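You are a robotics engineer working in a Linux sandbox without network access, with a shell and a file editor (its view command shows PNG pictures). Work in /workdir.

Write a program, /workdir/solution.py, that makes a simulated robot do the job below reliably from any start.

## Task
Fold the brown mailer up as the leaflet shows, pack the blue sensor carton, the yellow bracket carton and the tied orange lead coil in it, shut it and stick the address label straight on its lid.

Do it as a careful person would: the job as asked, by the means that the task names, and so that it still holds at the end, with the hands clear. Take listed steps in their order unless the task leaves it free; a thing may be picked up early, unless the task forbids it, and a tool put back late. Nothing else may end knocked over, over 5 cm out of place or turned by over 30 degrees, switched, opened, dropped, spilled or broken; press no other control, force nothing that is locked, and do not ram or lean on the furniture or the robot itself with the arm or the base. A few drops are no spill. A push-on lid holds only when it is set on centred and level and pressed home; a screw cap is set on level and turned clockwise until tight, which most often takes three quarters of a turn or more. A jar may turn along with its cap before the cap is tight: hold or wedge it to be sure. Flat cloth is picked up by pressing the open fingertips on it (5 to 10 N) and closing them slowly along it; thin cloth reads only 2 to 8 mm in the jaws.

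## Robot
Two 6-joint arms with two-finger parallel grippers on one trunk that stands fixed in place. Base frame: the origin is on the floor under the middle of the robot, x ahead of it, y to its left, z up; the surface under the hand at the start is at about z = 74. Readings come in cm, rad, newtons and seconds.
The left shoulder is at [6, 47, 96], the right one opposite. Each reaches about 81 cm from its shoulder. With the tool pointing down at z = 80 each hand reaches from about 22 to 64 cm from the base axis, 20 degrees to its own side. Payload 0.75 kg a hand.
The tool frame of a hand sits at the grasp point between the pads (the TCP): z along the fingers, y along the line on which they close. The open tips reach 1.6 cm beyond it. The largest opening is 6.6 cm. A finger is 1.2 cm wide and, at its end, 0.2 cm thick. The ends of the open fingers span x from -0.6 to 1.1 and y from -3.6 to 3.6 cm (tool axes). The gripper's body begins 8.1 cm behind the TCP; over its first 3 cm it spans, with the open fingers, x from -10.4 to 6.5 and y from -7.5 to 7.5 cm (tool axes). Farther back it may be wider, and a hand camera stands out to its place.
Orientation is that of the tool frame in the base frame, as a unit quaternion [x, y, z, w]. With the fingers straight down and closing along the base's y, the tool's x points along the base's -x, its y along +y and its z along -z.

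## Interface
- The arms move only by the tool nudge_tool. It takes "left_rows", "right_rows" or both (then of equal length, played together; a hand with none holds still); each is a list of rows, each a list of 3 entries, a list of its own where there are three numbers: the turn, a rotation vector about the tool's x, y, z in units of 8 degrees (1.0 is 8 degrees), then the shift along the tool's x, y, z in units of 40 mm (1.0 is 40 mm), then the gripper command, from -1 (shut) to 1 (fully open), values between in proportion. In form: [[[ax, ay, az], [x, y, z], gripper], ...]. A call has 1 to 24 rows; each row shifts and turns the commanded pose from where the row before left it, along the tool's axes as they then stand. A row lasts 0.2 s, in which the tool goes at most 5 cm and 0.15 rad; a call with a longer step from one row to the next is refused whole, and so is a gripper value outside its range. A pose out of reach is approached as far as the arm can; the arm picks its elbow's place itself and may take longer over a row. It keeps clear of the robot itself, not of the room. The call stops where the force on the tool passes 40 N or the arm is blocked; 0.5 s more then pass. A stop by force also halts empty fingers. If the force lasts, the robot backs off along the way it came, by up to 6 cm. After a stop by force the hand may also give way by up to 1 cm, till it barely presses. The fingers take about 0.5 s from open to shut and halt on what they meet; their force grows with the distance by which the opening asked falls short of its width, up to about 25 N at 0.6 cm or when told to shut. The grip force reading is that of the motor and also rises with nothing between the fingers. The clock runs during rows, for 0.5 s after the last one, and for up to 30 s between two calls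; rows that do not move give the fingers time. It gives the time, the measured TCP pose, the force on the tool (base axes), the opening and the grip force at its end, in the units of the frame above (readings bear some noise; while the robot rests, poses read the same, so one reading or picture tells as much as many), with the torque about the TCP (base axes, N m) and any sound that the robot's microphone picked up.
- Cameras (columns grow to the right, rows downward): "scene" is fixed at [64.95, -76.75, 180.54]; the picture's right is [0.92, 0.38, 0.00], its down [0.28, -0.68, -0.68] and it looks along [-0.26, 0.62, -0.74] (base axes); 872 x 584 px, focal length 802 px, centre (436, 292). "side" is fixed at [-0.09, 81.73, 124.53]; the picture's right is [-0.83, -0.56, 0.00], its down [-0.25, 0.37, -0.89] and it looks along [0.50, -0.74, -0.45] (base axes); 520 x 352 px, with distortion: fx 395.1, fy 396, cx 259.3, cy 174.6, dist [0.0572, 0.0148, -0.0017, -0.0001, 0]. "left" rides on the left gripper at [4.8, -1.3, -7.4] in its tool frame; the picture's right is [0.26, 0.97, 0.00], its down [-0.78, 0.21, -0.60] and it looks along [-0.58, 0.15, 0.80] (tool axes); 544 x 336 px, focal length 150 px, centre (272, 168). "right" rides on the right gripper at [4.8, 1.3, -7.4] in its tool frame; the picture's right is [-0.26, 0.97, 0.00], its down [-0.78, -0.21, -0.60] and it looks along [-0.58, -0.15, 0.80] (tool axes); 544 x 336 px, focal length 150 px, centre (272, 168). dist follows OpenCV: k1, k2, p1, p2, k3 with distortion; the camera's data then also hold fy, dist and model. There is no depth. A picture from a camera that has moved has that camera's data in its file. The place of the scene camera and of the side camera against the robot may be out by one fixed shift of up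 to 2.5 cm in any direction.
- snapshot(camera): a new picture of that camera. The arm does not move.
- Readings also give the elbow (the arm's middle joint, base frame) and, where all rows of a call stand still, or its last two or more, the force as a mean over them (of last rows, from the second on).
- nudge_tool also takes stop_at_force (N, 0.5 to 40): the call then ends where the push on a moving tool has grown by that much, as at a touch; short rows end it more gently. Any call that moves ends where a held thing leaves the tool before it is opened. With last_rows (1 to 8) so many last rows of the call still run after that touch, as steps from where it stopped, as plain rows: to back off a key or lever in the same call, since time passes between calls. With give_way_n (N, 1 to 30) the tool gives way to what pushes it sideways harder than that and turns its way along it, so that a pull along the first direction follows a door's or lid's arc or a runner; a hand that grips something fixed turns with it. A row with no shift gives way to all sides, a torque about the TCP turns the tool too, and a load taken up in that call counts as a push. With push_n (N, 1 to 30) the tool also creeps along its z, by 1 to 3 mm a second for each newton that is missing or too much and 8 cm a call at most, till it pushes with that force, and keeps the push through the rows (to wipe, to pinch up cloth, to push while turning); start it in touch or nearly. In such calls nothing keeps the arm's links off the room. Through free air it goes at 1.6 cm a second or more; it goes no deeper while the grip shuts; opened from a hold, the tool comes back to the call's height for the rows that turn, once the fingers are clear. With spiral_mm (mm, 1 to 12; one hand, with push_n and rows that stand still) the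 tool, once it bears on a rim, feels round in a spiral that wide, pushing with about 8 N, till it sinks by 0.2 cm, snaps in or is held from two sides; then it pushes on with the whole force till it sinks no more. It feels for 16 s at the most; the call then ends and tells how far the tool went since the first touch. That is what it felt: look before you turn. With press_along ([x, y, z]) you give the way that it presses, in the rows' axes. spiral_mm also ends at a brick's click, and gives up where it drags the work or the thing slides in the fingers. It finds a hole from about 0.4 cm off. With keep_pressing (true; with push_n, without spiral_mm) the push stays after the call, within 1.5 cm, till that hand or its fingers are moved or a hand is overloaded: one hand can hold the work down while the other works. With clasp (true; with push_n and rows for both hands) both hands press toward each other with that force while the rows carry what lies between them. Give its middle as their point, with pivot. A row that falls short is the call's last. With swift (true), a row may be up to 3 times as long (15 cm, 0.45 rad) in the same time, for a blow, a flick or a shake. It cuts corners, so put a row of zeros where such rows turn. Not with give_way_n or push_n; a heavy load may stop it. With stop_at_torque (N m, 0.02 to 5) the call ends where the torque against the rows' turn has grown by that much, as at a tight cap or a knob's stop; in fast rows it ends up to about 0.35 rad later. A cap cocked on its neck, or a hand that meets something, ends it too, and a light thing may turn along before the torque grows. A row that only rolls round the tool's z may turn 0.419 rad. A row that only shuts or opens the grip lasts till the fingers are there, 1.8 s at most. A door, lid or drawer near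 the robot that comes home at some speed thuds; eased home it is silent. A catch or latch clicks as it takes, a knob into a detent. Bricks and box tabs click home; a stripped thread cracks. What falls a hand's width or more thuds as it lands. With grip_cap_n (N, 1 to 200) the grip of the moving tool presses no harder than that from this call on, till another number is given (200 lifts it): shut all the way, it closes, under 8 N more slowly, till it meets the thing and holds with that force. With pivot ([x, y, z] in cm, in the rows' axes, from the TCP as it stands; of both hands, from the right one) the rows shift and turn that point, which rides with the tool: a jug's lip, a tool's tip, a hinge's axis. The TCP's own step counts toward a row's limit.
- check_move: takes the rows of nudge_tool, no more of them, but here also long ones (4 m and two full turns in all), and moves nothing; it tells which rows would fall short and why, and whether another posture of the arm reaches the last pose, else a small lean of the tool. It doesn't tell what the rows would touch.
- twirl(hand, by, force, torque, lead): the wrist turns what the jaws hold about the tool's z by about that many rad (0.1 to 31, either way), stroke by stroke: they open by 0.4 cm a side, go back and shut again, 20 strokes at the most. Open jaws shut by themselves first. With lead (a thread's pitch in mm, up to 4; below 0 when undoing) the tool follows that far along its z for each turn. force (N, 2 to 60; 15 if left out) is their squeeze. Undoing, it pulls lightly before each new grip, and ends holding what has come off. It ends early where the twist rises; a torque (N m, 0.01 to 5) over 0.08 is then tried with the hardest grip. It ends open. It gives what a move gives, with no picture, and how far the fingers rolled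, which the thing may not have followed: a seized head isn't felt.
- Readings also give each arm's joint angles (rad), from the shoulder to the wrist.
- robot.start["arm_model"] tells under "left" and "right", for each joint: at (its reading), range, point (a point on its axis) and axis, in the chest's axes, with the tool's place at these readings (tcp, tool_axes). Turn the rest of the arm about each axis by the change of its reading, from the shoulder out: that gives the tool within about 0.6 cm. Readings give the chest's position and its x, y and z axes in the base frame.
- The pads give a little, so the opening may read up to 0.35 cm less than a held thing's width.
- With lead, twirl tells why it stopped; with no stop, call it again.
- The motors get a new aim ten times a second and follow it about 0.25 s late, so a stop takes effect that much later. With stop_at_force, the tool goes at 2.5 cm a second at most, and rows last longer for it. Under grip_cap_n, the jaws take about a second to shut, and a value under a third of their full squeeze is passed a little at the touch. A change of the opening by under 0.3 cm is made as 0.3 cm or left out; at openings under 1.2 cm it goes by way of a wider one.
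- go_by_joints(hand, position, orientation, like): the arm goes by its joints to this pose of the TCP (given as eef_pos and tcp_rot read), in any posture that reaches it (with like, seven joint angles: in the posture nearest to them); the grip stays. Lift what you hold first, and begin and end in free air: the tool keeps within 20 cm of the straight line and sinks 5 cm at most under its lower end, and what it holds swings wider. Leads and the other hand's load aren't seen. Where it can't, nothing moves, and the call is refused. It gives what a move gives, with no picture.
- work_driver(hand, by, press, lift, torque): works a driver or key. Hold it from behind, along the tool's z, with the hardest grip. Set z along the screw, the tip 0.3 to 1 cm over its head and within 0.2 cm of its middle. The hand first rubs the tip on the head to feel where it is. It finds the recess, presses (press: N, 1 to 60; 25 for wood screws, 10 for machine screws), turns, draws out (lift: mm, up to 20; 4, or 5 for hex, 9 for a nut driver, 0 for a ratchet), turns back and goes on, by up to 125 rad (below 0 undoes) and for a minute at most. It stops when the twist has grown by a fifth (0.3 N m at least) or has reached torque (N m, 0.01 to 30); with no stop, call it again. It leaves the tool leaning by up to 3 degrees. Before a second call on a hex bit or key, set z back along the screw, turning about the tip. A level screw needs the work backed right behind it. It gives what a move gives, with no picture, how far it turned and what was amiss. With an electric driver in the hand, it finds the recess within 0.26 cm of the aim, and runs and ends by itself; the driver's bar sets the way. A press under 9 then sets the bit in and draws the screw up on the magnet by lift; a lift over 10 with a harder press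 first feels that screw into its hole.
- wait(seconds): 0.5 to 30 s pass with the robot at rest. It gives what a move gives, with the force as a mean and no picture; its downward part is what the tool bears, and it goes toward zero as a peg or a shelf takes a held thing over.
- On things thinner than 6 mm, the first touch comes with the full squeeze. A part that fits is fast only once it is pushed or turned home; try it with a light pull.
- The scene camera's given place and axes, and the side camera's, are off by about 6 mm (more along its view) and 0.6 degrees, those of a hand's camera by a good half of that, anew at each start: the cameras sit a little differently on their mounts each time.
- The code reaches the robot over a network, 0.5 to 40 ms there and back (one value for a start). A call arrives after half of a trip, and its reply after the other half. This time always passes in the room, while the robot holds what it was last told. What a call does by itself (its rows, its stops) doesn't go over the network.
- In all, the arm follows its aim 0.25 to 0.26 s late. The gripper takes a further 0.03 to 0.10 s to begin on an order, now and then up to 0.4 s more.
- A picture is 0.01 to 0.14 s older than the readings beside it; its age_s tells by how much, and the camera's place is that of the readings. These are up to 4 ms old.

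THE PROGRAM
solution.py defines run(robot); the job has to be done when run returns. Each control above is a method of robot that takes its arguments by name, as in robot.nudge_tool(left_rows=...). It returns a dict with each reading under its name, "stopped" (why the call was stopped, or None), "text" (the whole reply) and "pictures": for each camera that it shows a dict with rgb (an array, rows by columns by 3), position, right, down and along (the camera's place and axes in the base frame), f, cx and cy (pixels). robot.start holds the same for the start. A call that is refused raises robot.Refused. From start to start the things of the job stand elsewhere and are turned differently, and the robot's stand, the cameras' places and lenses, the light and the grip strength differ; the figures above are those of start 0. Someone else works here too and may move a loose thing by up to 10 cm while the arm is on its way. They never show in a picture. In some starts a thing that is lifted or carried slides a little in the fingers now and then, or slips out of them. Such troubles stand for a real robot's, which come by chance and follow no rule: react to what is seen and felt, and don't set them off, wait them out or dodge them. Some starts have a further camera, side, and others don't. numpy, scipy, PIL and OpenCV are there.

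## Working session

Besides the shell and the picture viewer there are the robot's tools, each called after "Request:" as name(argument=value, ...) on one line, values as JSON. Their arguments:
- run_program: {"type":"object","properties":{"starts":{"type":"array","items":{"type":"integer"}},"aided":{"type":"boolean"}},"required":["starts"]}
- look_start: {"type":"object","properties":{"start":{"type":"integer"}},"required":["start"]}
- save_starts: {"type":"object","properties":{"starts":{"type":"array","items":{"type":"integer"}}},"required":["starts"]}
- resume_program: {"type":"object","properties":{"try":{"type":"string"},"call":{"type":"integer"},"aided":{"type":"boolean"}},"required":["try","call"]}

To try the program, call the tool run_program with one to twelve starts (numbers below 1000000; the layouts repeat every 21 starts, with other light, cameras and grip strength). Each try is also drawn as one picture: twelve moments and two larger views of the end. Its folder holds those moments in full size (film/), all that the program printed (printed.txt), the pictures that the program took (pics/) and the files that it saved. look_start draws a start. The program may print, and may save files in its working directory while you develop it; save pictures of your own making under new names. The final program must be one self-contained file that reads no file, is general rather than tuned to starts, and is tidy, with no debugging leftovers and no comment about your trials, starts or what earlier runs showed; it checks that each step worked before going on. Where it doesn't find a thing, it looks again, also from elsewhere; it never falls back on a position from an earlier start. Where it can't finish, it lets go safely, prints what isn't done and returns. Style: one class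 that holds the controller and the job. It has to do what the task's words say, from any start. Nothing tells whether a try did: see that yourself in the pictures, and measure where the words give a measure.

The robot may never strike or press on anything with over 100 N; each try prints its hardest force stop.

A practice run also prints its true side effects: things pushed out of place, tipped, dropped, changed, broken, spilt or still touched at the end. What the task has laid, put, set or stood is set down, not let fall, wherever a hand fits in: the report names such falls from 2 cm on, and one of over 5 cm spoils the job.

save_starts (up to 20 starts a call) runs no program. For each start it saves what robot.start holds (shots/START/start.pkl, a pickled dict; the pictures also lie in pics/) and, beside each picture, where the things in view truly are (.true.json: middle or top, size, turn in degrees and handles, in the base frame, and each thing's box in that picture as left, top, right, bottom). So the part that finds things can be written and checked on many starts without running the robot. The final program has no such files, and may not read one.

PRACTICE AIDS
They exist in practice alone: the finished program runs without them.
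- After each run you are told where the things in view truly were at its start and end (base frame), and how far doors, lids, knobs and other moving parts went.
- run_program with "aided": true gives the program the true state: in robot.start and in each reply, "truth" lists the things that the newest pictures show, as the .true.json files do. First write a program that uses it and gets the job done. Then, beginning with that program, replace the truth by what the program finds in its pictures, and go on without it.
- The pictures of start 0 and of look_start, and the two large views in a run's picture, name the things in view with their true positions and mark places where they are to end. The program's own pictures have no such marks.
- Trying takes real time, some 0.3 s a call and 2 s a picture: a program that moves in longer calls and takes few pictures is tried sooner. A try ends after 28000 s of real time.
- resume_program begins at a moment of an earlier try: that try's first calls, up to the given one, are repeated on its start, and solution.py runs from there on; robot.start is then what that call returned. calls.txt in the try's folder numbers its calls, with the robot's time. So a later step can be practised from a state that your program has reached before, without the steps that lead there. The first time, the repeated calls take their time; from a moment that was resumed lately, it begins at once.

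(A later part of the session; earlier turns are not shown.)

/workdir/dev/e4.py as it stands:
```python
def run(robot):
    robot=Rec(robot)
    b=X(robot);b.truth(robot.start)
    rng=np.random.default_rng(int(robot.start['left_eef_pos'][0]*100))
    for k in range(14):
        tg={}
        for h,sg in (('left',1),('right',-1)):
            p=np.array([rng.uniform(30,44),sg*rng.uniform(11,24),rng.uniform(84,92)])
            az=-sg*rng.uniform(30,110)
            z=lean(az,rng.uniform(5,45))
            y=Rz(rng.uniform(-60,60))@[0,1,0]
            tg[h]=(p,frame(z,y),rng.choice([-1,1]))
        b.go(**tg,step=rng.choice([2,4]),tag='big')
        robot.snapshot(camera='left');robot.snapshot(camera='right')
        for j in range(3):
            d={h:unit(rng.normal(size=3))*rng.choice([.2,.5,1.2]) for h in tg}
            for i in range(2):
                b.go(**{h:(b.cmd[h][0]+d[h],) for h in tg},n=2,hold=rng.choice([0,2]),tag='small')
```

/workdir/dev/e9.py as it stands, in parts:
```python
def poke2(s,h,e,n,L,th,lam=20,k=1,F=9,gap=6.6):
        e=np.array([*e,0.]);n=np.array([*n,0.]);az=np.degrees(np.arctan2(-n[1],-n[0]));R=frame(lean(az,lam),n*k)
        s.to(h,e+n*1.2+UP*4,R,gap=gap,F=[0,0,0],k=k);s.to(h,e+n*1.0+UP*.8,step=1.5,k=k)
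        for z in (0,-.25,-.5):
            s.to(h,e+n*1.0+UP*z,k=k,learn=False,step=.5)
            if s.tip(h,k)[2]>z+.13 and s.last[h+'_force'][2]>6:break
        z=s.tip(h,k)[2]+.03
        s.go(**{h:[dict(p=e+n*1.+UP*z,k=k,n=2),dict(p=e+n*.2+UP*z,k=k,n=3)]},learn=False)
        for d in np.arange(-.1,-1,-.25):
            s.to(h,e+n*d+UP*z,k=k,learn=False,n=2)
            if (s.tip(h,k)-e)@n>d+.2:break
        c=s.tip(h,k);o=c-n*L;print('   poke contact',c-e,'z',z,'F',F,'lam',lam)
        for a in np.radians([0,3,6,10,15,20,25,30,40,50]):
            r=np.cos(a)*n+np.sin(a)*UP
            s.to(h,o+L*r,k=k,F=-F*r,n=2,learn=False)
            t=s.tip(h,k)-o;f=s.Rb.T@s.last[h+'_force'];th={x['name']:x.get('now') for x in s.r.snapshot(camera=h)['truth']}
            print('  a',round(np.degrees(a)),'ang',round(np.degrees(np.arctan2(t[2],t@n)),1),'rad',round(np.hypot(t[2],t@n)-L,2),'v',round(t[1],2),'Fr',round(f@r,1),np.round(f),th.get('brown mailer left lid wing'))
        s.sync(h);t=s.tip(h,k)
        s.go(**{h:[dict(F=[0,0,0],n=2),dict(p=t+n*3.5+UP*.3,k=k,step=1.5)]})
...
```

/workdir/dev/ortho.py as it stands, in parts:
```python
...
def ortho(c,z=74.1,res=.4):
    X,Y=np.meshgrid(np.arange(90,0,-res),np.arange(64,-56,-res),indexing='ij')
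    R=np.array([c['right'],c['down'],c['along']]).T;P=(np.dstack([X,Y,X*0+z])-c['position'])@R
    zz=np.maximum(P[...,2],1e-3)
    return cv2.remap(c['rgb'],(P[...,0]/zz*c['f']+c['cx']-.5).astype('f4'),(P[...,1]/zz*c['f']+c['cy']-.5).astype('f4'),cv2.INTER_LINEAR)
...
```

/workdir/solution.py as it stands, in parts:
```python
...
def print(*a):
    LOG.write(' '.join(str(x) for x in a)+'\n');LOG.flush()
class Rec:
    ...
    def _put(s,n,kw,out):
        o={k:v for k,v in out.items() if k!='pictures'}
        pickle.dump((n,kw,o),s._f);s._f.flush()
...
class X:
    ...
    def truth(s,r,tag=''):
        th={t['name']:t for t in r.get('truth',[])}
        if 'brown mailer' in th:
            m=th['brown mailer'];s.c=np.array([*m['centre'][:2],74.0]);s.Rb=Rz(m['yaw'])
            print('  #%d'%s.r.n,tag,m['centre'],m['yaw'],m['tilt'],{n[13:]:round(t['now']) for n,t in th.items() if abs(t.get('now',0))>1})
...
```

View /workdir/v/s.png

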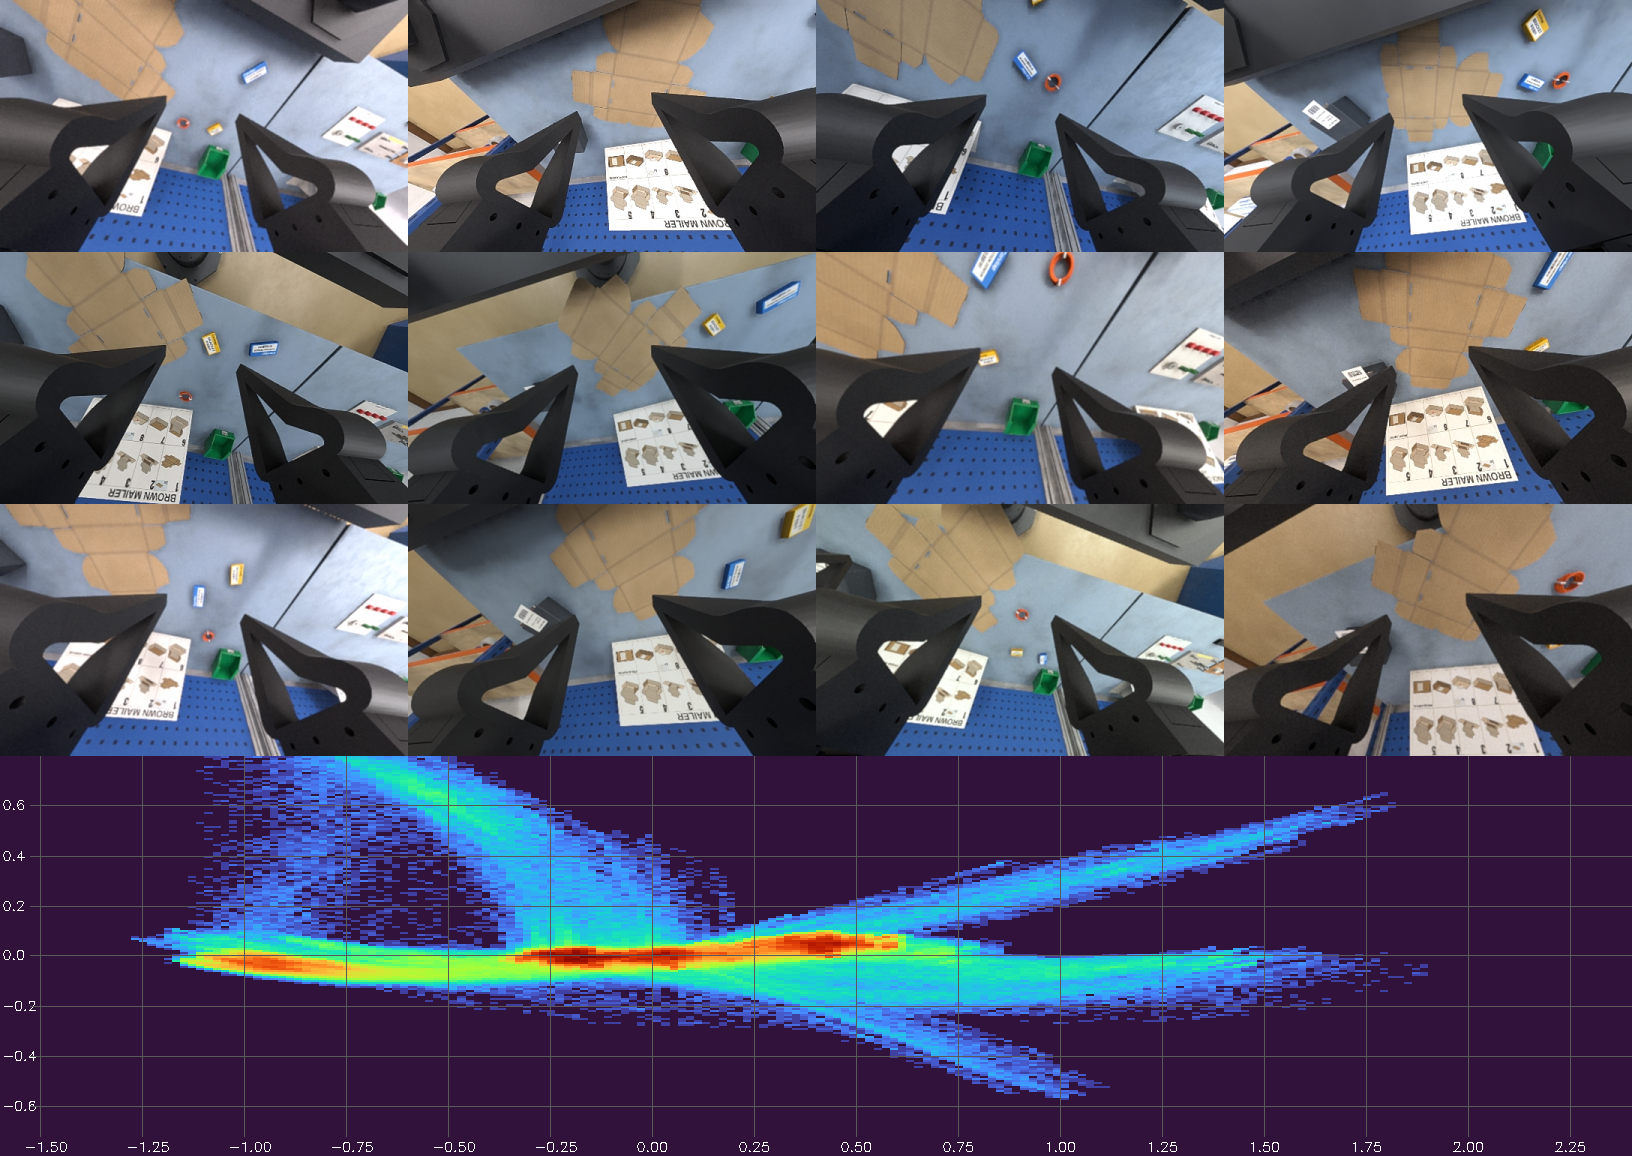

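```bash
mkdir -p /workdir/src; cd /workdir/src
cat > p0.py <<'E'
"""Fold a die-cut mailer, pack it, shut it and label it, with two arms and their hand cameras.

Lengths are in cm, forces in N, and angles in degrees unless they are joint readings or estimator
states. The job is written in the mailer's frame: origin under the middle of its floor, u to the
right, v toward the lid, z up. A hand, like a side of the mailer, is -1 (left) or +1 (right).
"""
import cv2
import numpy as np
from scipy.ndimage import map_coordinates
from scipy.spatial.transform import Rotation

LEFT, RIGHT = -1, 1
NAME = {LEFT: 'left', RIGHT: 'right'}
U, V, UP = np.eye(3)
BENCH_Z = 74.0

# Arm: shoulders, links, joint ranges (rad) and joint stiffness (N m / rad).
SHOULDER = {LEFT: np.array([6., 47., 96.]), RIGHT: np.array([6., -47., 96.])}
UPPER_ARM, FOREARM, WRIST = np.array([5.955, 0., 30.]), 30., 19.97
JOINT_LOW = np.array([-3.0, -1.78, .07, -3.0, .15, -3.0])
JOINT_HIGH = np.array([3.0, 1.19, 3.07, 3.0, 2.16, 3.0])
STIFFNESS = np.array([43., 265., 227., 78., 37., 10.4])
OPEN, TIP = 6.6, 1.6

# Die-cut: for each panel its parent, a point on its crease, the crease's axis and its outline.
CARD = .3
PANELS = {
    'floor': (None, None, None, [(-9.32, -5.65), (9.32, -5.65), (9.32, 5.65), (-9.32, 5.65)]),
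    'front': ('floor', (0, -5.65), -U, [(-9, -11.36), (-1, -11.36), (-.7, -10.65), (0, -10.35), (.7, -10.65),
                                        (1, -11.36), (9, -11.36), (9, -5.65), (-9, -5.65)]),
    'back': ('floor', (0, 5.65), U, [(-9, 5.65), (9, 5.65), (9, 11.45), (-9, 11.45)]),
    'lid': ('back', (0, 11.45), U, [(-8.2, 11.45), (8.2, 11.45), (8.2, 22.42), (-8.2, 22.42)]),
    'tuck': ('lid', (0, 22.42), U, [(-7.7, 22.42), (7.7, 22.42), (7.7, 26), (7.3, 27.1), (6.1, 27.7),
                                    (-6.1, 27.7), (-7.3, 27.1), (-7.7, 26)]),
}
SIDE_PANELS = {
    'front ear': ('front', 9, [(9, -11.2), (11.6, -11), (14, -9.6), (14, -6.3), (13.7, -5.9), (9, -5.9)]),
    'back ear': ('back', 9, [(9, 5.9), (13.7, 5.9), (14, 6.3), (14, 9.6), (11.6, 11), (9, 11.2)]),
    'outer': ('floor', 9.32, [(9.32, -5.65), (15.13, -5.65), (15.13, 5.65), (9.32, 5.65)]),
    'ridge': ('outer', 15.13, [(15.13, -5.35), (15.81, -5.35), (15.81, 5.35), (15.13, 5.35)]),
    'inner': ('ridge', 15.81, [(15.81, -5.35), (21.25, -5.05), (21.25, -4), (21.65, -3.8), (21.65, -2.2),
                               (21.25, -2), (21.25, 2), (21.65, 2.2), (21.65, 3.8), (21.25, 4), (21.25, 5.05),
                               (15.81, 5.35)]),
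    'wing': ('lid', 8.2, [(8.2, 11.55), (9.3, 12), (10.4, 12.9), (11.5, 14.2), (12.4, 15.8), (13, 17.4),
                          (13, 20.2), (8.2, 21.8)]),
}
PANELS.update({(name, s): ((parent, s) if parent in SIDE_PANELS else parent, (s * crease, 0), -s * V,
                           [(s * u, v) for u, v in outline[::s]])
               for s in NAME for name, (parent, crease, outline) in SIDE_PANELS.items()})

# Estimator state: per hand 6 joint offsets, 3 of base shift and 6 of camera mount; then a twist of
# the camera that holds for one picture only, the mailer's x, y and yaw, and its crease angles.
HAND_STATE = {LEFT: np.arange(15), RIGHT: np.arange(15, 30)}
WOBBLE, PLACE = np.arange(30, 36), np.arange(36, 39)
CREASE = {name: 38 + i for i, name in enumerate(PANELS) if i}
HAND_SPREAD = [.035] * 6 + [.5] * 3 + [.3] * 3 + [.007] * 3
WOBBLE_SPREAD = [.1] * 3 + [.005] * 3


def unit(v):
    return np.asarray(v, float) / np.linalg.norm(v)


def spin(axis, rad=1.):
    """The matrix of a turn by the rotation vector axis * rad."""
    return cv2.Rodrigues(np.asarray(axis, float) * rad)[0]


def turn(axis, degrees):
    return spin(axis, np.radians(degrees))


def wrap(rad):
    return (rad + np.pi) % (2 * np.pi) - np.pi


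def tool(camera_side, lean=0., toward=0.):
    """Tool axes: fingers down with the camera at that bearing, then the tips leant toward a bearing."""
    return turn(turn(UP, toward) @ -V, lean) @ turn(UP, camera_side) @ np.diag([1., -1., -1.])


def forward(hand, q):
    """TCP, tool axes, and each joint's axis and a point on it."""
    point, frame, axes, points = SHOULDER[hand], np.eye(3), [], []
    links = (0 * UP, UPPER_ARM, FOREARM * UP, 0 * UP, 0 * UP, WRIST * UP)
    for angle, axis, link in zip(q, (UP, V, V, UP, V, UP), links):
        axes.append(frame @ axis)
        points.append(point)
        frame = frame @ spin(axis, angle)
        point = point + frame @ link
    return point, frame, np.array(axes), np.array(points)


def inverse(hand, point, frame):
    """Joint angles for a TCP pose, elbow up; beyond reach, those of the stretched arm."""
    wrist = point - WRIST * frame[:, 2] - SHOULDER[hand]
    out, far, upper = np.hypot(*wrist[:2]), np.linalg.norm(wrist), np.linalg.norm(UPPER_ARM)
    waist = np.arctan2(wrist[1], wrist[0])
    first = np.arctan2(out, wrist[2]) - np.arccos(min((upper ** 2 + far ** 2 - FOREARM ** 2) / (2 * upper * far), 1))
    second = np.arctan2(out - upper * np.sin(first), wrist[2] - upper * np.cos(first)) % (2 * np.pi)
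    shoulder = first - np.arctan2(UPPER_ARM[0], UPPER_ARM[2])
    rest = (spin(UP, waist) @ spin(V, second)).T @ frame
    return np.array([waist, shoulder, second - shoulder, np.arctan2(rest[1, 2], rest[0, 2]),
                     np.arccos(np.clip(rest[2, 2], -1, 1)), np.arctan2(rest[2, 1], -rest[2, 0])])


class MailerJob:
    """The arms' controller, the estimator of the mailer's state, and the job itself."""

    def __init__(self, robot):
        self.robot, self.last = robot, robot.start
        self.state = np.zeros(39 + len(CREASE))
        self.cover = np.diag(np.square(HAND_SPREAD * 2 + WOBBLE_SPREAD + [0.] * (3 + len(CREASE))) + 1e-6)
        self.command, self.aim, self.gap, self.force, self.heading, self.lag, self.mount = ({} for _ in range(7))
        for hand in NAME:
            point, frame = self.command[hand] = self.reading(hand)
            place, axes = self.stated_camera(self.last['pictures'][NAME[hand]])
            self.mount[hand] = frame.T @ (place - point), frame.T @ axes
            self.aim[hand], self.force[hand] = self.joints(hand), np.zeros(3)
            self.gap[hand] = min(self.opening(hand), OPEN)
            self.heading[hand], self.lag[hand] = np.zeros(6), np.zeros((2, 6))
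        self.cast = {}
        self.bench_edge = 33.
E
cat > p1.py <<'E'

    # ------------------------------------------------------------------ arms

    def reading(self, hand):
        return (np.array(self.last[NAME[hand] + '_eef_pos'], float),
                Rotation.from_quat(self.last[NAME[hand] + '_tcp_rot']).as_matrix())

    def joints(self, hand):
        return inverse(hand, *self.reading(hand))

    def opening(self, hand):
        return self.last[NAME[hand] + '_finger_gap']

    def mailer_frame(self, state=None):
        x, y, yaw = (self.state if state is None else state)[PLACE]
        return np.array([x, y, BENCH_Z]), spin(UP, yaw)

    def local(self, point):
        origin, axes = self.mailer_frame()
        return (np.asarray(point, float) - origin) @ axes

    def world(self, point):
        origin, axes = self.mailer_frame()
        return origin + np.asarray(point, float) @ axes.T

    def pose(self, hand, q=None):
        """The calibrated TCP pose in the mailer's frame, as read or at the joint readings q."""
        error = self.state[HAND_STATE[hand]]
        point, frame = forward(hand, (self.joints(hand) if q is None else q) + error[:6])[:2]
        return self.local(point + error[6:9]), self.mailer_frame()[1].T @ frame

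    def solve(self, hand, point, frame):
        """The joint readings for a TCP pose in the mailer's frame, or None where it is out of reach."""
        error = self.state[HAND_STATE[hand]]
        q = inverse(hand, self.world(point) - error[6:9], self.mailer_frame()[1] @ frame)
        reached = q[2] > .25 and (q - error[:6] > JOINT_LOW).all() and (q - error[:6] < JOINT_HIGH).all()
        return q - error[:6] if reached else None

    def tip(self, hand, finger=0):
        """Where a fingertip (+1 or -1 along the tool's y, 0 between the two) is."""
        point, frame = self.pose(hand)
        return point + frame @ [0, finger * self.opening(hand) / 2, TIP]

    def felt(self, hand):
        return np.array(self.last[NAME[hand] + '_force']) @ self.mailer_frame()[1]

    def settle(self, hand):
        """Plan on from where the hand is, not from where it was sent."""
        self.aim[hand] = self.joints(hand)

    def swing_and_roll(self, hand, point, frame):
        """The tool's lean as a rotation vector, and its roll, unwrapped about the wrist's middle."""
        axis = np.cross(frame[:, 2], UP)
        swing = axis / (np.linalg.norm(axis) + 1e-9) * np.arccos(np.clip(-frame[2, 2], -1, 1))
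        side = spin(swing).T @ frame[:, 0]
        home = self.local(SHOULDER[hand]) - (point - WRIST * frame[:, 2])
        middle = np.arctan2(home[1], home[0])
        return np.r_[swing, middle + wrap(np.arctan2(side[1], side[0]) - middle)]

    def trace(self, hand, ways, step):
        """Cut way points into rows of (joint readings, opening, force).

        A way point may give: p, the place of a fingertip; finger, which one; R, the tool's axes; gap;
        F, the force to bear on the work; step, the longest step; rows, the least number of rows.
        """
        rows = [(self.aim[hand], self.gap[hand], self.force[hand])]
        for way in ways:
            q, gap, force = rows[-1]
            point, frame = self.pose(hand, q)
            lever = np.array([0, way.get('finger', 0) / 2, 0])
            start = point + frame @ (lever * gap + TIP * UP)
            end, end_frame = np.array(way.get('p', start), float), way.get('R', frame)
            end_gap, end_force = way.get('gap', gap), np.array(way.get('F', force), float)
            attitude = self.swing_and_roll(hand, start, frame)
            change = self.swing_and_roll(hand, end, end_frame) - attitude
            count = int(np.ceil(max(way.get('rows', 1), np.linalg.norm(end - start) / way.get('step', step),
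                                    np.linalg.norm(change) / .125, abs(end_gap - gap) / 1.7)))
            for t in np.arange(1, count + 1) / count:
                *swing, roll = attitude + t * change
                frame, width = spin(swing) @ tool(np.degrees(roll)), gap + t * (end_gap - gap)
                q = self.solve(hand, start + t * (end - start) - frame @ (lever * width + TIP * UP), frame)
                if q is None or np.abs(q - rows[-1][0]).max() > 1:
                    self.log('unreachable', hand, way, t, rows[-1][0])  #D
                    raise RuntimeError(f'the {NAME[hand]} hand cannot reach where it has to')
                rows.append((q, width, force + t * (end_force - force)))
        return rows[1:]

    @staticmethod
    def friction(hand, q):
        """How far (rad) each joint trails its command; it grows with the weight on the joint."""
        reach = forward(hand, q)[1][:2, 2] @ [np.cos(q[0]), np.sin(q[0])]
        elbow = 3.45 * np.sin(q[1] + q[2]) + .72 * reach
        shoulder = elbow + 5.7 * np.sin(q[1]) + 1.14 * np.cos(q[1])
        return np.array([5.5, .2 + 2 * abs(shoulder), 6 + .8 * abs(elbow), 2, 2.2, 5]) / 1000

    def compensate(self, hand, rows):
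        """The poses to command so that the soft joints follow the rows and bear their forces."""
        mark, run, poses = self.joints(hand), np.zeros(6), [(*self.command[hand], 0)]
        for q, gap, force in rows:
            moved = np.abs(q - mark) > .001
            heading = np.where(moved, np.sign(q - mark), self.heading[hand])
            run = run * (heading == self.heading[hand]) + np.abs(q - mark) * moved
            mark, self.heading[hand] = np.where(moved, q, mark), heading
            point, _, axes, points = forward(hand, q)
            torque = np.cross(axes, point - points) @ self.mailer_frame()[1] @ force / 100
            learnt = (self.lag[hand][0] * (1 + heading) + self.lag[hand][1] * (1 - heading)) / 2
            poses.append((*forward(hand, q + learnt + heading * self.friction(hand, q) + torque / STIFFNESS)[:2], gap))
        return poses, run

    def move(self, ways, step=3., free=True, **options):
        """Move one hand or both, {hand: way points}; in free air the joints' lag is learnt. True if not stopped."""
        traces = {hand: self.trace(hand, way if isinstance(way, list) else [way], step) for hand, way in ways.items()}
        count = max(map(len, traces.values()))
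        poses, runs, rows, sent = {}, {}, {hand: [] for hand in ways}, {hand: [] for hand in ways}
        for hand, trace in traces.items():
            poses[hand], runs[hand] = self.compensate(hand, [trace[((i + 1) * len(trace) - 1) // count] for i in range(count)])
            self.aim[hand], self.gap[hand], self.force[hand] = trace[-1]
        for i in range(count):
            steps = {hand: (p[i + 1][0] - p[i][0], Rotation.from_matrix(p[i][1].T @ p[i + 1][1]).as_rotvec())
                     for hand, p in poses.items()}
            parts = 1 + int(max(max(np.linalg.norm(a) / 4.8, np.linalg.norm(b) / .145) for a, b in steps.values()))
            for hand, (shift, twist) in steps.items():
                point, frame, _ = poses[hand][i]
                grip = float(np.clip(2 * poses[hand][i + 1][2] / OPEN - 1, -1, 1))
                for _ in range(parts):
                    rows[hand].append([(np.degrees(twist) / 8 / parts).tolist(), (shift @ frame / 4 / parts).tolist(), grip])
                    point, frame = point + shift / parts, frame @ spin(twist / parts)
                    sent[hand].append((point, frame))
        for i in range(0, len(rows[hand]), 24):
            self.last = self.robot.nudge_tool(**{NAME[h] + '_rows': r[i:i + 24] for h, r in rows.items()}, **options)
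            self.heard()  #D
            if self.last['stopped'] or any('reach' in key for key in self.last):
                self.log('!!!', self.last['stopped'], [(k, v) for k, v in self.last.items() if 'reach' in k])  #D
                for hand in ways:
                    self.command[hand], self.force[hand] = self.reading(hand), np.zeros(3)
                    self.settle(hand)
                return False
            self.command.update({hand: sent[hand][i:i + 24][-1] for hand in ways})
        for hand in ways:
            if free and not self.force[hand].any():
                miss = np.clip(self.aim[hand] - self.joints(hand), -.01, .01) * (runs[hand] > .01)
                self.lag[hand] += miss * (.45 + .15 * np.outer([1, -1], self.heading[hand]))
        return True

    def go(self, hand, p=None, R=None, free=True, **way):
        """Move one hand to one way point."""
        way.update({key: value for key, value in (('p', p), ('R', R)) if value is not None})
        return self.move({hand: way}, free=free)
E
cat > p2.py <<'E'

    # ------------------------------------------------------------------ seeing the mailer

    @staticmethod
    def stated_camera(picture):
        a, _, b = np.linalg.svd(np.array([picture['right'], picture['down'], picture['along']], float).T)
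        return np.array(picture['position'], float), a @ b

    def snap(self, hand):
        """A hand camera's picture, with its joint readings and its warmth (red over blue) against the bench's."""
        view = dict(self.robot.snapshot(camera=NAME[hand])['pictures'][NAME[hand]])
        return self.prepare(hand, view)

    def prepare(self, hand, view):
        place, axes = self.stated_camera(view)
        frame = axes @ self.mount[hand][1].T
        view['hand'], view['q'] = hand, inverse(hand, place - frame @ self.mount[hand][0], frame)
        red, green, blue = np.log(cv2.GaussianBlur(view['rgb'].astype('f4'), (0, 0), .8) + 12).transpose(2, 0, 1)
        warm, view['green'], view['light'] = red - blue, green - (red + blue) / 2, green
        if hand not in self.cast:
            bench = (warm < -.03) & (warm > -.45) & (green > 4.5)
            self.cast[hand] = np.median(warm[bench]) + .2, np.median(green[bench])
        view['warm'], view['light'] = warm - self.cast[hand][0], green - self.cast[hand][1]
        return view

    def camera(self, view, state):
        """The calibrated place and axes of a view's camera, and the twist that each of its states gives it."""
        hand = view['hand']
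        error, wobble = state[HAND_STATE[hand]], state[WOBBLE]
        point, frame, axes, points = forward(hand, view['q'] + error[:6])
        place = point + error[6:9] + frame @ (self.mount[hand][0] + error[9:12]) + wobble[:3]
        sight = spin(wobble[3:]) @ frame @ spin(error[12:]) @ self.mount[hand][1]
        none, base = np.zeros((3, 3)), np.eye(3)
        twists = np.block([[axes, np.cross(points + error[6:9], axes)], [none, base], [none, frame.T],
                           [frame.T, np.cross(place, frame.T)], [none, base], [base, np.cross(place, base)]])
        return place, sight, twists

    def project(self, view, points, state=None):
        """Pixels and depths of points given in the base frame."""
        place, sight, _ = self.camera(view, self.state if state is None else state)
        seen = (points - place) @ sight
        return seen[..., :2] / np.maximum(seen[..., 2:], .5) * view['f'] + [view['cx'] - .5, view['cy'] - .5], seen[..., 2]

    def on_plane(self, view, pixels, height=0.):
        """Where the rays of pixels meet a level plane at that height over the bench (base frame)."""
        place, sight, _ = self.camera(view, self.state)
        flat = (np.asarray(pixels, float) - [view['cx'] - .5, view['cy'] - .5]) / view['f']
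        rays = np.concatenate([flat, np.ones_like(flat[..., :1])], -1) @ sight.T
        return place + rays * (BENCH_Z + height - place[2]) / np.minimum(rays[..., 2:], -1e-3)

    def panels(self, state):
        """For each panel the turn and shift that take its flat outline to the base frame."""
        origin, axes = self.mailer_frame(state)
        placed = {'floor': (axes, origin + UP * CARD / 2)}
        for name, index in CREASE.items():
            parent, crease, axis, _ = PANELS[name]
            frame, shift = placed[parent]
            own = frame @ spin(axis, state[index])
            placed[name] = own, shift + (frame - own)[:, :2] @ crease
        return placed

    def angle(self, name):
        return np.degrees(self.state[CREASE[name]])

    def on_panel(self, name, u, v, off=0.):
        """A point of a panel, given in the flat blank, as it stands now (mailer's frame)."""
        frame, shift = self.panels(self.state)[name]
        return self.local(frame @ [u, v, off] + shift)

    def expect(self, angles=(), spread=15., shift=0., yaw=0.):
        """Tell the estimator which creases have been worked, and how far the mailer may have slid."""
        for name, angle in dict(angles).items():
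            self.state[CREASE[name]] = np.radians(angle)
            self.cover[CREASE[name]] = self.cover[:, CREASE[name]] = 0
            self.cover[CREASE[name], CREASE[name]] = np.radians(spread) ** 2
        self.cover[PLACE, PLACE] += np.square([shift, shift, np.radians(yaw)])

    def silhouette(self, view, state, scale=1):
        place, sight, _ = self.camera(view, state)
        mask = np.zeros(np.array(view['warm'].shape) // scale, 'u1')
        for name, (frame, shift) in self.panels(state).items():
            seen = (np.array(PANELS[name][3]) @ frame[:, :2].T + shift - place) @ sight
            if seen[:, 2].max() > 2:
                pixels = seen[:, :2] / np.maximum(seen[:, 2:], 1) * view['f'] + [view['cx'], view['cy']]
                cv2.fillPoly(mask, [np.round((pixels / scale - .5) * 8).astype('i4')], 1, shift=3)
        return mask

    def card_votes(self, view):
        """Per pixel: +1 for card, -1 for what cannot hide card, 0 for the robot and the room's floor."""
        warm, light = view['warm'], view['light']
        card = (warm > .17) & (warm < .95) & (np.abs(view['green'] - .05) < .13)
        other = ((warm < -.1) & (light > -.8)) | (light > .2)
        rows, columns = np.indices(warm.shape)
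        bench = self.on_plane(view, np.dstack([columns, rows]))[..., 0] > self.bench_edge + 1
        return np.where(card, 1. * bench, -1. * other).astype('f4')

    def align(self, view, state):
        """Coarse search: vary the uncertain states until the silhouette covers the most card."""
        votes = cv2.resize(self.card_votes(view), None, fx=.5, fy=.5, interpolation=cv2.INTER_AREA)
        spread = np.sqrt(np.diag(self.cover))
        slack = np.sqrt(np.diag(self.cover)[HAND_STATE[view['hand']][3]])
        spread[PLACE] = np.hypot(spread[PLACE], np.array([70, 70, 1.5]) * slack * (slack > .025))
        loose = [i for i in PLACE if spread[i] > (.02 if i == PLACE[2] else .3)] + [i for i in CREASE.values() if spread[i] > .08]

        def merit(trial):
            return (votes[self.silhouette(view, trial, 2) > 0].sum()
                    - 2 * np.square((trial - self.state)[loose] / spread[loose]).sum())

        best = merit(state)
        for reach in (1., .5, .25, .25, .12):
            for index in loose:
                for trial in state + np.outer(np.array([-3, -2, -1, 1, 2, 3]) * reach * spread[index], np.arange(len(state)) == index):
                    gain = merit(trial)
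                    if gain > best:
                        best, state = gain, trial
        return state

    def rim(self, state):
        """Points along all panels' edges, their outward normals, their panels' normals, and the creases that move them."""
        points, normals, faces, moved = [], [], [], []
        for name, (frame, shift) in self.panels(state).items():
            chain, outline = np.zeros(len(state), bool), np.array(PANELS[name][3], float)
            while name in CREASE:
                chain[CREASE[name]], name = True, PANELS[name][0]
            for a, b in zip(outline, np.roll(outline, -1, 0)):
                length = np.linalg.norm(b - a)
                if length > 1.2:
                    along = np.arange(.3, length - .29, .4)[:, None] / length
                    points.append((a + (b - a) * along) @ frame[:, :2].T + shift)
                    normals += [frame @ [b[1] - a[1], a[0] - b[0], 0] / length] * len(along)
                    faces += [frame[:, 2]] * len(along)
                    moved += [chain] * len(along)
        return np.vstack(points), np.array(normals), np.array(faces), np.array(moved)

    def edges(self, view, state, reach):
        """Match the model's silhouette to the picture's: the misses (px) and their gradients over the state."""
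        place, sight, twists = self.camera(view, state)
        points, normals, faces, moved = self.rim(state)
        to_eye = place - points
        facing = np.sign((to_eye * faces).sum(1)) * np.where((to_eye * normals).sum(1) > 0, 0, 1)
        points = points + faces * facing[:, None] * CARD / 2
        pixels, depth = self.project(view, points, state)
        along = self.project(view, points + .05 * np.cross(faces, normals), state)[0] - pixels
        out = along[:, ::-1] * [1, -1] / (np.linalg.norm(along, axis=1)[:, None] + 1e-9)
        out *= np.sign((out * (self.project(view, points + .05 * normals, state)[0] - pixels)).sum(1))[:, None]
        mask = self.silhouette(view, state)

        def read(image, offsets, order=1):
            at = pixels[:, None] + out[:, None] * offsets[..., None]
            return map_coordinates(image, [at[..., 1], at[..., 0]], order=order, cval=np.nan if order else 1)

        offsets = np.arange(-reach - 1, reach + 1.01, .25)
        profile = read(view['warm'], offsets)
        drop = np.nan_to_num(profile[:, :-8] - profile[:, 8:])
        miss = offsets[4:-4][drop.argmax(1)]
        beyond = miss[:, None] + 2.5
        warm, light = read(view['warm'], beyond)[:, 0], read(view['light'], beyond)[:, 0]
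        wanted = (depth > 3) & ~read(mask, np.array([2.5, 4.5]), 0).any(1)
        found = (wanted & (drop.max(1) > .12) & (read(view['warm'], beyond - 5)[:, 0] > .12)
                 & (((warm < -.06) & (light > -.9)) | ((light > .1) & (warm < .2))))
        seen = (points - place) @ sight
        pull = np.c_[out, -(out * seen[:, :2]).sum(1) / np.maximum(depth, 1)] @ sight.T * (view['f'] / np.maximum(depth, 1))[:, None]
        wrench = np.c_[np.cross(points, pull), pull]
        gradient = np.zeros((len(points), len(state)))
        gradient[:, np.r_[HAND_STATE[view['hand']], WOBBLE]] = -wrench @ twists.T
        gradient[:, PLACE] = np.c_[pull[:, :2], np.cross(points - self.mailer_frame(state)[0], pull)[:, 2]]
        placed = self.panels(state)
        for name, index in CREASE.items():
            frame, shift = placed[name]
            axis, point = frame @ PANELS[name][2], frame[:, :2] @ PANELS[name][1] + shift
            gradient[:, index] = wrench @ np.r_[axis, np.cross(point, axis)] * moved[:, index]
        self.dbg = pixels[wanted], (pixels + out * miss[:, None])[found]  #D
        return miss[found], gradient[found]

    def absorb(self, view):
        """Update the estimate from one view (an iterated Kalman step). False, and no change, if it does not fit."""
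        self.state[WOBBLE], self.cover[WOBBLE], self.cover[:, WOBBLE] = 0, 0, 0
        self.cover[WOBBLE, WOBBLE] = np.square(WOBBLE_SPREAD)
        prior, state = np.linalg.inv(self.cover), self.align(view, self.state.copy())
        for reach in (12, 8, 6, 4, 3, 2, 2):
            miss, gradient = self.edges(view, state, reach)
            if len(miss) < 25:
                self.seen(view, state, miss, False)  #D
                return False
            change = np.zeros(len(state))
            for _ in range(5):
                weight = 1 / (1 + np.square((miss - gradient @ change) / max(.6, reach / 4)))
                information = prior + gradient.T * weight @ gradient
                change = np.linalg.solve(information, gradient.T * weight @ miss + prior @ (self.state - state))
            state = state + change
        votes = self.card_votes(view)[self.silhouette(view, state) > 0]
        fits = np.median(np.abs(miss)) < .7 and (votes < 0).sum() < .08 * (votes > 0).sum()
        self.seen(view, state, miss, fits)  #D
        if fits:
            self.state, self.cover = state, np.linalg.inv(information)
        return fits

    def look(self, *hands):
        return sum([self.absorb(self.snap(hand)) for hand in hands])

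    def gaze(self, target, distance, camera_side, lean=0., toward=0.):
        """A way point from which the hand's camera has the target in the clear part of its picture."""
        frame = tool(camera_side, lean, toward)
        return dict(p=np.asarray(target, float) - frame @ [3.5, 0, distance], R=frame, gap=OPEN, F=[0, 0, 0])
E
cat > dev.py <<'E'

    # dev harness
    def log(self,*a):
        with open('log.txt','a') as f: f.write(' '.join(str(x) for x in a)+'\n')
    def heard(self):
        s=[v for k,v in self.last.items() if 'sound' in k or 'hear' in k]
        if s: self.log('   SOUND',self.robot.n,s)
    def short(self,n): return n if isinstance(n,str) else n[0].replace('front ','f').replace('back ','b')+'LR'[n[1]>0]
    def true_state(self):
        th={t['name']:t for t in self.robot.truth};m=th.get('brown mailer');ang={}
        for n in CREASE:
            k=n if isinstance(n,str) else NAME[n[1]]+' '+n[0]
            k=k.replace('outer','outer wall').replace('inner','inner wall').replace('ridge','wall top').replace('wing','lid wing').replace('tuck','tuck flap')
            if k in('front','back'):k+=' wall'
            if 'brown mailer '+k in th: ang[n]=th['brown mailer '+k]['now']
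        return m,ang
    def tell(self,tag=''):
        m,ang=self.true_state()
        if m: self.log(f' #{self.robot.n} pic{self.robot.pics} {tag} TRUE',m['centre'][:2],m['yaw'],'tilt %s'%m['tilt'] if m['tilt'] else '',' '.join(f'{self.short(n)}={a:.0f}' for n,a in ang.items() if abs(a)>1.5))
    def peek(self,tag='',cam='scene'):
        self.robot.snapshot(camera=cam);self.tell(tag)
    def seen(self,view,state,miss,fits):
        m,ang=self.true_state();im=cv2.resize(np.ascontiguousarray(view['rgb'][...,::-1]),None,fx=2,fy=2,interpolation=cv2.INTER_CUBIC)
        for P,c in zip(self.dbg,((0,0,255),(0,255,0))):
            for p in P: cv2.circle(im,tuple(int(x) for x in np.clip(p*2+1,-99,2000)),1,c,-1)
        os.makedirs('fit',exist_ok=True);cv2.imwrite('fit/%03d.jpg'%self.robot.pics,im)
        e=state[PLACE]*[1,1,180/np.pi]
        self.log(f' look pic{self.robot.pics} {NAME[view["hand"]][0]}','ok' if fits else 'BAD',len(miss),'%.2f'%(np.median(np.abs(miss)) if len(miss) else 9),e.round(1),('err %s'%(e-[*m['centre'][:2],m['yaw']]).round(1)) if m else '',
            ' '.join(f'{self.short(n)}={np.degrees(state[i]):.0f}'+(f'({ang[n]:.0f})' if n in ang else '') for n,i in CREASE.items() if abs(state[i])>.06 or abs(ang.get(n,0))>3))
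    def rep(self,tag,*hands,finger=0):
        for h in hands:
            self.log(f'  {self.robot.n} t={self.last["time"]:.0f} {tag} {NAME[h][0]} tip',self.tip(h,finger).round(1),'err',(self.pose(h)[0]-self.pose(h,self.aim[h])[0]).round(1),'F',self.felt(h).round(0),'gap',self.opening(h))
    def cheat(self):
        m,ang=self.true_state();self.state[PLACE]=[*m['centre'][:2],np.radians(m['yaw'])]
    def ck(self,name):
        d={k:v for k,v in self.__dict__.items() if k not in('robot','last','dbg')}
        pickle.dump((self.robot.n,self.robot.pics,d),open(f'ck_{name}.pkl','wb'));self.log('== ck',name,self.robot.n,'t=%.0f'%self.last['time'])

import os,pickle,base64,zlib,traceback
np.set_printoptions(precision=2,suppress=True,linewidth=200)
class Rec:
    def __init__(s,r):
        s._r=r;s.start=r.start;s.Refused=r.Refused;s._f=open('rec.pkl','wb');s.n=0;s.pics=0;s.truth=r.start.get('truth',[])
    def __getattr__(s,n):
        def f(**kw):
            out=getattr(s._r,n)(**kw);s.n+=1
            if out.get('pictures'): s.pics+=1;s.truth=out.get('truth',[])
            pickle.dump((s.n,n,kw,{k:v for k,v in out.items() if k!='pictures'}),s._f);s._f.flush();return out
        return f
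def run(robot):
    r=Rec(robot)
    if RESUME:
        b=MailerJob.__new__(MailerJob);r.n,r.pics,d=pickle.loads(zlib.decompress(base64.b64decode(RESUME)));b.__dict__.update(d);b.robot=r
        b.last=robot.start if 'left_eef_pos' in robot.start else r.wait(seconds=.5)
    else: b=MailerJob(r)
    try: experiment(b)
    except Exception: b.log(traceback.format_exc()[-900:])
    b.log('end t=%.0f calls %d'%(b.last['time'],r.n))
E
cat > mk.py <<'E'
# mk.py exp.py [run_prefix ckname]
import sys,glob,base64,zlib,pickle
src=''.join(open(f).read() for f in sorted(glob.glob('/workdir/src/p[0-9].py')))+open('/workdir/src/dev.py').read()
res=''
if len(sys.argv)>2:
    f=glob.glob(f'/workdir/runs/{sys.argv[2]}*/ck_{sys.argv[3]}.pkl')[0];raw=open(f,'rb').read();res=base64.b64encode(zlib.compress(raw)).decode();print(f,'call',pickle.loads(raw)[0])
open('/workdir/solution.py','w').write(src+f'RESUME={res!r}\n'+open(sys.argv[1]).read())
compile(open('/workdir/solution.py').read(),'s','exec')
E
cat > x1.py <<'E'
def experiment(b):
    b.cheat();b.state[PLACE]+=[1,-1,.04];b.expect(shift=2,yaw=4);b.bench_edge=20
    b.move({s:dict(p=[s*16,0,28],R=tool(-90)) for s in NAME})
    for view in ((12,2,24,90-0,0),):
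        pass
    for (u,v,d,side,lean) in ((12,5,24,-90,0),(2,0,22,-90,40),(10,8,22,0,10),(10,6,22,90,5),(2,2,22,90,35)):
        b.move({s:b.gaze([s*u,v,0],d,side if s>0 else 180-side,lean,90+90*s) for s in NAME});b.look(LEFT,RIGHT)
    for s in NAME: b.log(b.state[HAND_STATE[s]]*([57]*6+[1]*6+[57]*3),np.sqrt(np.diag(b.cover))[HAND_STATE[s]]*([57]*6+[1]*6+[57]*3))
    b.ck('cal')
E
python3 mk.py x1.py; cat > reach.py <<'E'
exec(open('/workdir/solution.py').read())
def q(s,p,R,c=(31,0)):
    B=turn(UP,-90);P=np.array([*c,74])+B@(np.array(p,float)-R[:,2]*1.6);return np.degrees(inverse(s,P,B@R)).round()
if __name__=='__main__':
  for c in((28,0),(38,4)):
    for side in(-90,180,90,0):
        for l in(0,20,40,60): print(c,side,l,q(-1,[-12,0,2],tool(side,l,0),c))
E
python3 reach.py
```

```text
(28, 0) -90 0 [-58.  30. 105.   0.  45. -58.]
(28, 0) -90 20 [-51.  25. 120. -33.  23. -22.]
(28, 0) -90 40 [ -44.   27.  130. -103.   28.   54.]
(28, 0) -90 60 [ -37.   37.  134. -122.   55.   81.]
(28, 0) 180 0 [-58.  30. 105.   0.  45.  32.]
(28, 0) 180 20 [-51.  25. 120. -33.  23.  68.]
(28, 0) 180 40 [ -44.   27.  130. -103.   28.  144.]
(28, 0) 180 60 [ -37.   37.  134. -122.   55.  171.]
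(28, 0) 90 0 [-58.  30. 105.   0.  45. 122.]
(28, 0) 90 20 [-51.  25. 120. -33.  23. 158.]
(28, 0) 90 40 [ -44.   27.  130. -103.   28. -126.]
(28, 0) 90 60 [ -37.   37.  134. -122.   55.  -99.]
(28, 0) 0 0 [ -58.   30.  105.    0.   45. -148.]
(28, 0) 0 20 [ -51.   25.  120.  -33.   23. -112.]
(28, 0) 0 40 [ -44.   27.  130. -103.   28.  -36.]
(28, 0) 0 60 [ -37.   37.  134. -122.   55.   -9.]
(38, 4) -90 0 [-44.  35.  96.   0.  49. -44.]
(38, 4) -90 20 [-36.  30. 109. -31.  32. -11.]
(38, 4) -90 40 [-28.  32. 117. -77.  36.  39.]
(38, 4) -90 60 [-21.  40. 119. -98.  55.  67.]
(38, 4) 180 0 [-44.  35.  96.   0.  49.  46.]
(38, 4) 180 20 [-36.  30. 109. -31.  32.  79.]
(38, 4) 180 40 [-28.  32. 117. -77.  36. 129.]
(38, 4) 180 60 [-21.  40. 119. -98.  55. 157.]
(38, 4) 90 0 [-44.  35.  96.   0.  49. 136.]
(38, 4) 90 20 [-36.  30. 109. -31.  32. 169.]
(38, 4) 90 40 [ -28.   32.  117.  -77.   36. -141.]
(38, 4) 90 60 [ -21.   40.  119.  -98.   55. -113.]
(38, 4) 0 0 [ -44.   35.   96.    0.   49. -134.]
(38, 4) 0 20 [ -36.   30.  109.  -31.   32. -101.]
(38, 4) 0 40 [-28.  32. 117. -77.  36. -51.]
(38, 4) 0 60 [-21.  40. 119. -98.  55. -23.]
```

```bash
cd /workdir/src; cat > x1.py <<'E'
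def experiment(b):
    b.cheat();b.state[PLACE]+=[1,-1,.04];b.expect(shift=2,yaw=4);b.bench_edge=20
    b.move({s:dict(p=[s*16,0,28],R=tool(-90)) for s in NAME})
    for (u,v,d,side,lean) in ((13,5,24,-90,0),(2,0,22,-90,45),(6,8,16,-90,25),(14,8,22,0,10),(13,6,22,90,5),(10,0,14,90,15)):
        b.move({s:b.gaze([s*u,v,0],d,side if s>0 else 180-side,lean,90+90*s) for s in NAME});b.look(LEFT,RIGHT)
    for s in NAME: b.log(b.state[HAND_STATE[s]]*([57]*6+[1]*6+[57]*3),'\n',np.sqrt(np.diag(b.cover))[HAND_STATE[s]]*([57]*6+[1]*6+[57]*3))
    b.ck('cal')
    for s in NAME:
        b.go(s,[s*13,-3,12],tool(-90));b.go(s,[s*13,0,1.2],gap=0)
        for z in (.8,.6,.45,.3,.15,0,-.2): b.go(s,[s*13,0,z],free=False);b.rep('touch',s)
        b.go(s,[s*15,0,14])
E
python3 mk.py x1.py
cat > /workdir/fits.py <<'E'
import sys,glob,cv2,numpy as np
d=sorted(glob.glob('/workdir/runs/*'))[-1] if sys.argv[1]=='last' else glob.glob(f'/workdir/runs/{sys.argv[1]}*')[0]
fs=sorted(glob.glob(d+'/fit/*.jpg'));cols,sc=int(sys.argv[2]),float(sys.argv[3])
if len(sys.argv)>4: fs=[f for f in fs if int(f[-7:-4]) in map(int,sys.argv[4].split(','))]
ims=[cv2.putText(cv2.resize(cv2.imread(f),None,fx=sc,fy=sc,interpolation=cv2.INTER_AREA),f[-7:-4],(3,13),0,.45,(0,255,255)) for f in fs]
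while len(ims)%cols: ims.append(ims[0]*0)
cv2.imwrite('/workdir/v/s.png',np.vstack([np.hstack(ims[i:i+cols]) for i in range(0,len(ims),cols)]))
E
cat > /workdir/L <<'E'
#!/bin/bash
d=$(ls -d /workdir/runs/* | tail -1); echo $d; cat $d/log.txt
E
chmod +x /workdir/L
```

```text
(no output)
```

Request:
run_program(starts=[20], aided=true)

```text
start 20: the program ran to its end; ended at 45 s after 41 calls; force stops 0; side effects: none; picture: runs/018_start20/film.png
truly, at the start (base frame, cm): brown mailer middle [31.3, 0.2, 74.1], turned -87.0 degrees; blue sensor carton middle [35.0, 38.4, 74.9], turned -115.0 degrees; brown mailer inside top [31.7, 0.3, 74.3], turned -87.0 degrees; yellow bracket carton middle [44.7, 23.5, 74.9], turned 130.0 degrees; tied orange lead coil middle [64.7, 34.0, 74.8], turned -112.0 degrees; address label middle [27.2, -33.1, 81.5], turned -118.0 degrees; brown mailer back wall middle [39.8, 0.7, 74.1], turned to -0.0 degrees (shut 90.0, open 0.0); brown mailer right back ear middle [40.3, -10.8, 74.1], turned to 0.0 degrees (shut 90.0, open 0.0); brown mailer right outer wall middle [32.0, -12.0, 74.1], turned to -0.0 degrees (shut 90.0, open 0.0); brown mailer right wall top middle [32.2, -15.2, 74.1], turned to 0.0 degrees (shut 90.0, open 0.0); brown mailer front wall middle [22.8, -0.2, 74.1], turned to 0.0 degrees (shut 90.0, open 0.0); brown mailer right front ear middle [23.5, -11.7, 74.1], turned to -0.0 degrees (shut 90.0, open 0.0); brown mailer lid middle [48.2, 1.2, 74.1], turned to -0.0 degrees (shut 90.0, open 0.0); brown mailer right inner wall middle [32.3, -18.4, 74.1], turned to 0.0 degrees (shut 90.0, open 0.0); brown mailer right lid wing middle [48.9, -9.1, 74.1], turned to 0.0 degrees (shut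 90.0, open 0.0); brown mailer left back ear middle [39.0, 12.2, 74.1], turned to 0.0 degrees (shut 90.0, open 0.0)
truly, at the end (base frame, cm): brown mailer middle [31.5, 0.1, 74.2], turned -86.0 degrees; blue sensor carton middle [35.0, 38.4, 74.9], turned -115.0 degrees; brown mailer inside top [31.9, 0.1, 74.3], turned -86.0 degrees; yellow bracket carton middle [44.7, 23.5, 74.9], turned 130.0 degrees; tied orange lead coil middle [64.7, 34.0, 74.8], turned -112.0 degrees; address label middle [27.2, -33.1, 81.5], turned -118.0 degrees; brown mailer right wall top middle [32.5, -15.4, 74.1], turned to 0.0 degrees (shut 90.0, open 0.0); brown mailer left wall top middle [30.6, 15.6, 74.2], turned to 0.1 degrees (shut 90.0, open 0.0); brown mailer right inner wall middle [32.7, -18.5, 74.2], turned to 0.0 degrees (shut 90.0, open 0.0); brown mailer right outer wall middle [32.3, -12.1, 74.2], turned to -0.0 degrees (shut 90.0, open 0.0); brown mailer left inner wall middle [30.4, 18.7, 74.2], turned to -0.0 degrees (shut 90.0, open 0.0); brown mailer left outer wall middle [30.8, 12.3, 74.1], turned to 0.0 degrees (shut 90.0, open 0.0); brown mailer right front ear middle [23.9, -11.9, 74.2], turned to -0.0 degrees (shut 90.0, open 0.0); brown mailer right back ear middle [40.7, -10.8, 74.2], turned to 0.0 degrees (shut 90.0, open 0.0); brown mailer left back ear middle [39.2, 12.1, 74.2], turned to 0.0 degrees (shut 90.0, open 0.0); brown mailer left front ear middle [22.4, 11.0, 74.2], turned to 0.0 degrees (shut 90.0, open 0.0)
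truly, parts that move: brown mailer back wall turns from 90 (shut) to 0 (open) degrees: -0 at the start, -0 to -0 on the way, 0 at the end; brown mailer right back ear turns from 90 (shut) to 0 (open) degrees: 0 at the start, 0 to 0 on the way, 0 at the end; brown mailer right outer wall turns from 90 (shut) to 0 (open) degrees: -0 at the start, -0 to -0 on the way, -0 at the end; brown mailer right wall top turns from 90 (shut) to 0 (open) degrees: 0 at the start, 0 to 0 on the way, 0 at the end; brown mailer front wall turns from 90 (shut) to 0 (open) degrees: 0 at the start, 0 to 0 on the way, 0 at the end; brown mailer right front ear turns from 90 (shut) to 0 (open) degrees: -0 at the start, -0 to -0 on the way, -0 at the end; brown mailer lid turns from 90 (shut) to 0 (open) degrees: -0 at the start, -0 to -0 on the way, -0 at the end; brown mailer right inner wall turns from 90 (shut) to 0 (open) degrees: 0 at the start, 0 to 0 on the way, 0 at the end
```

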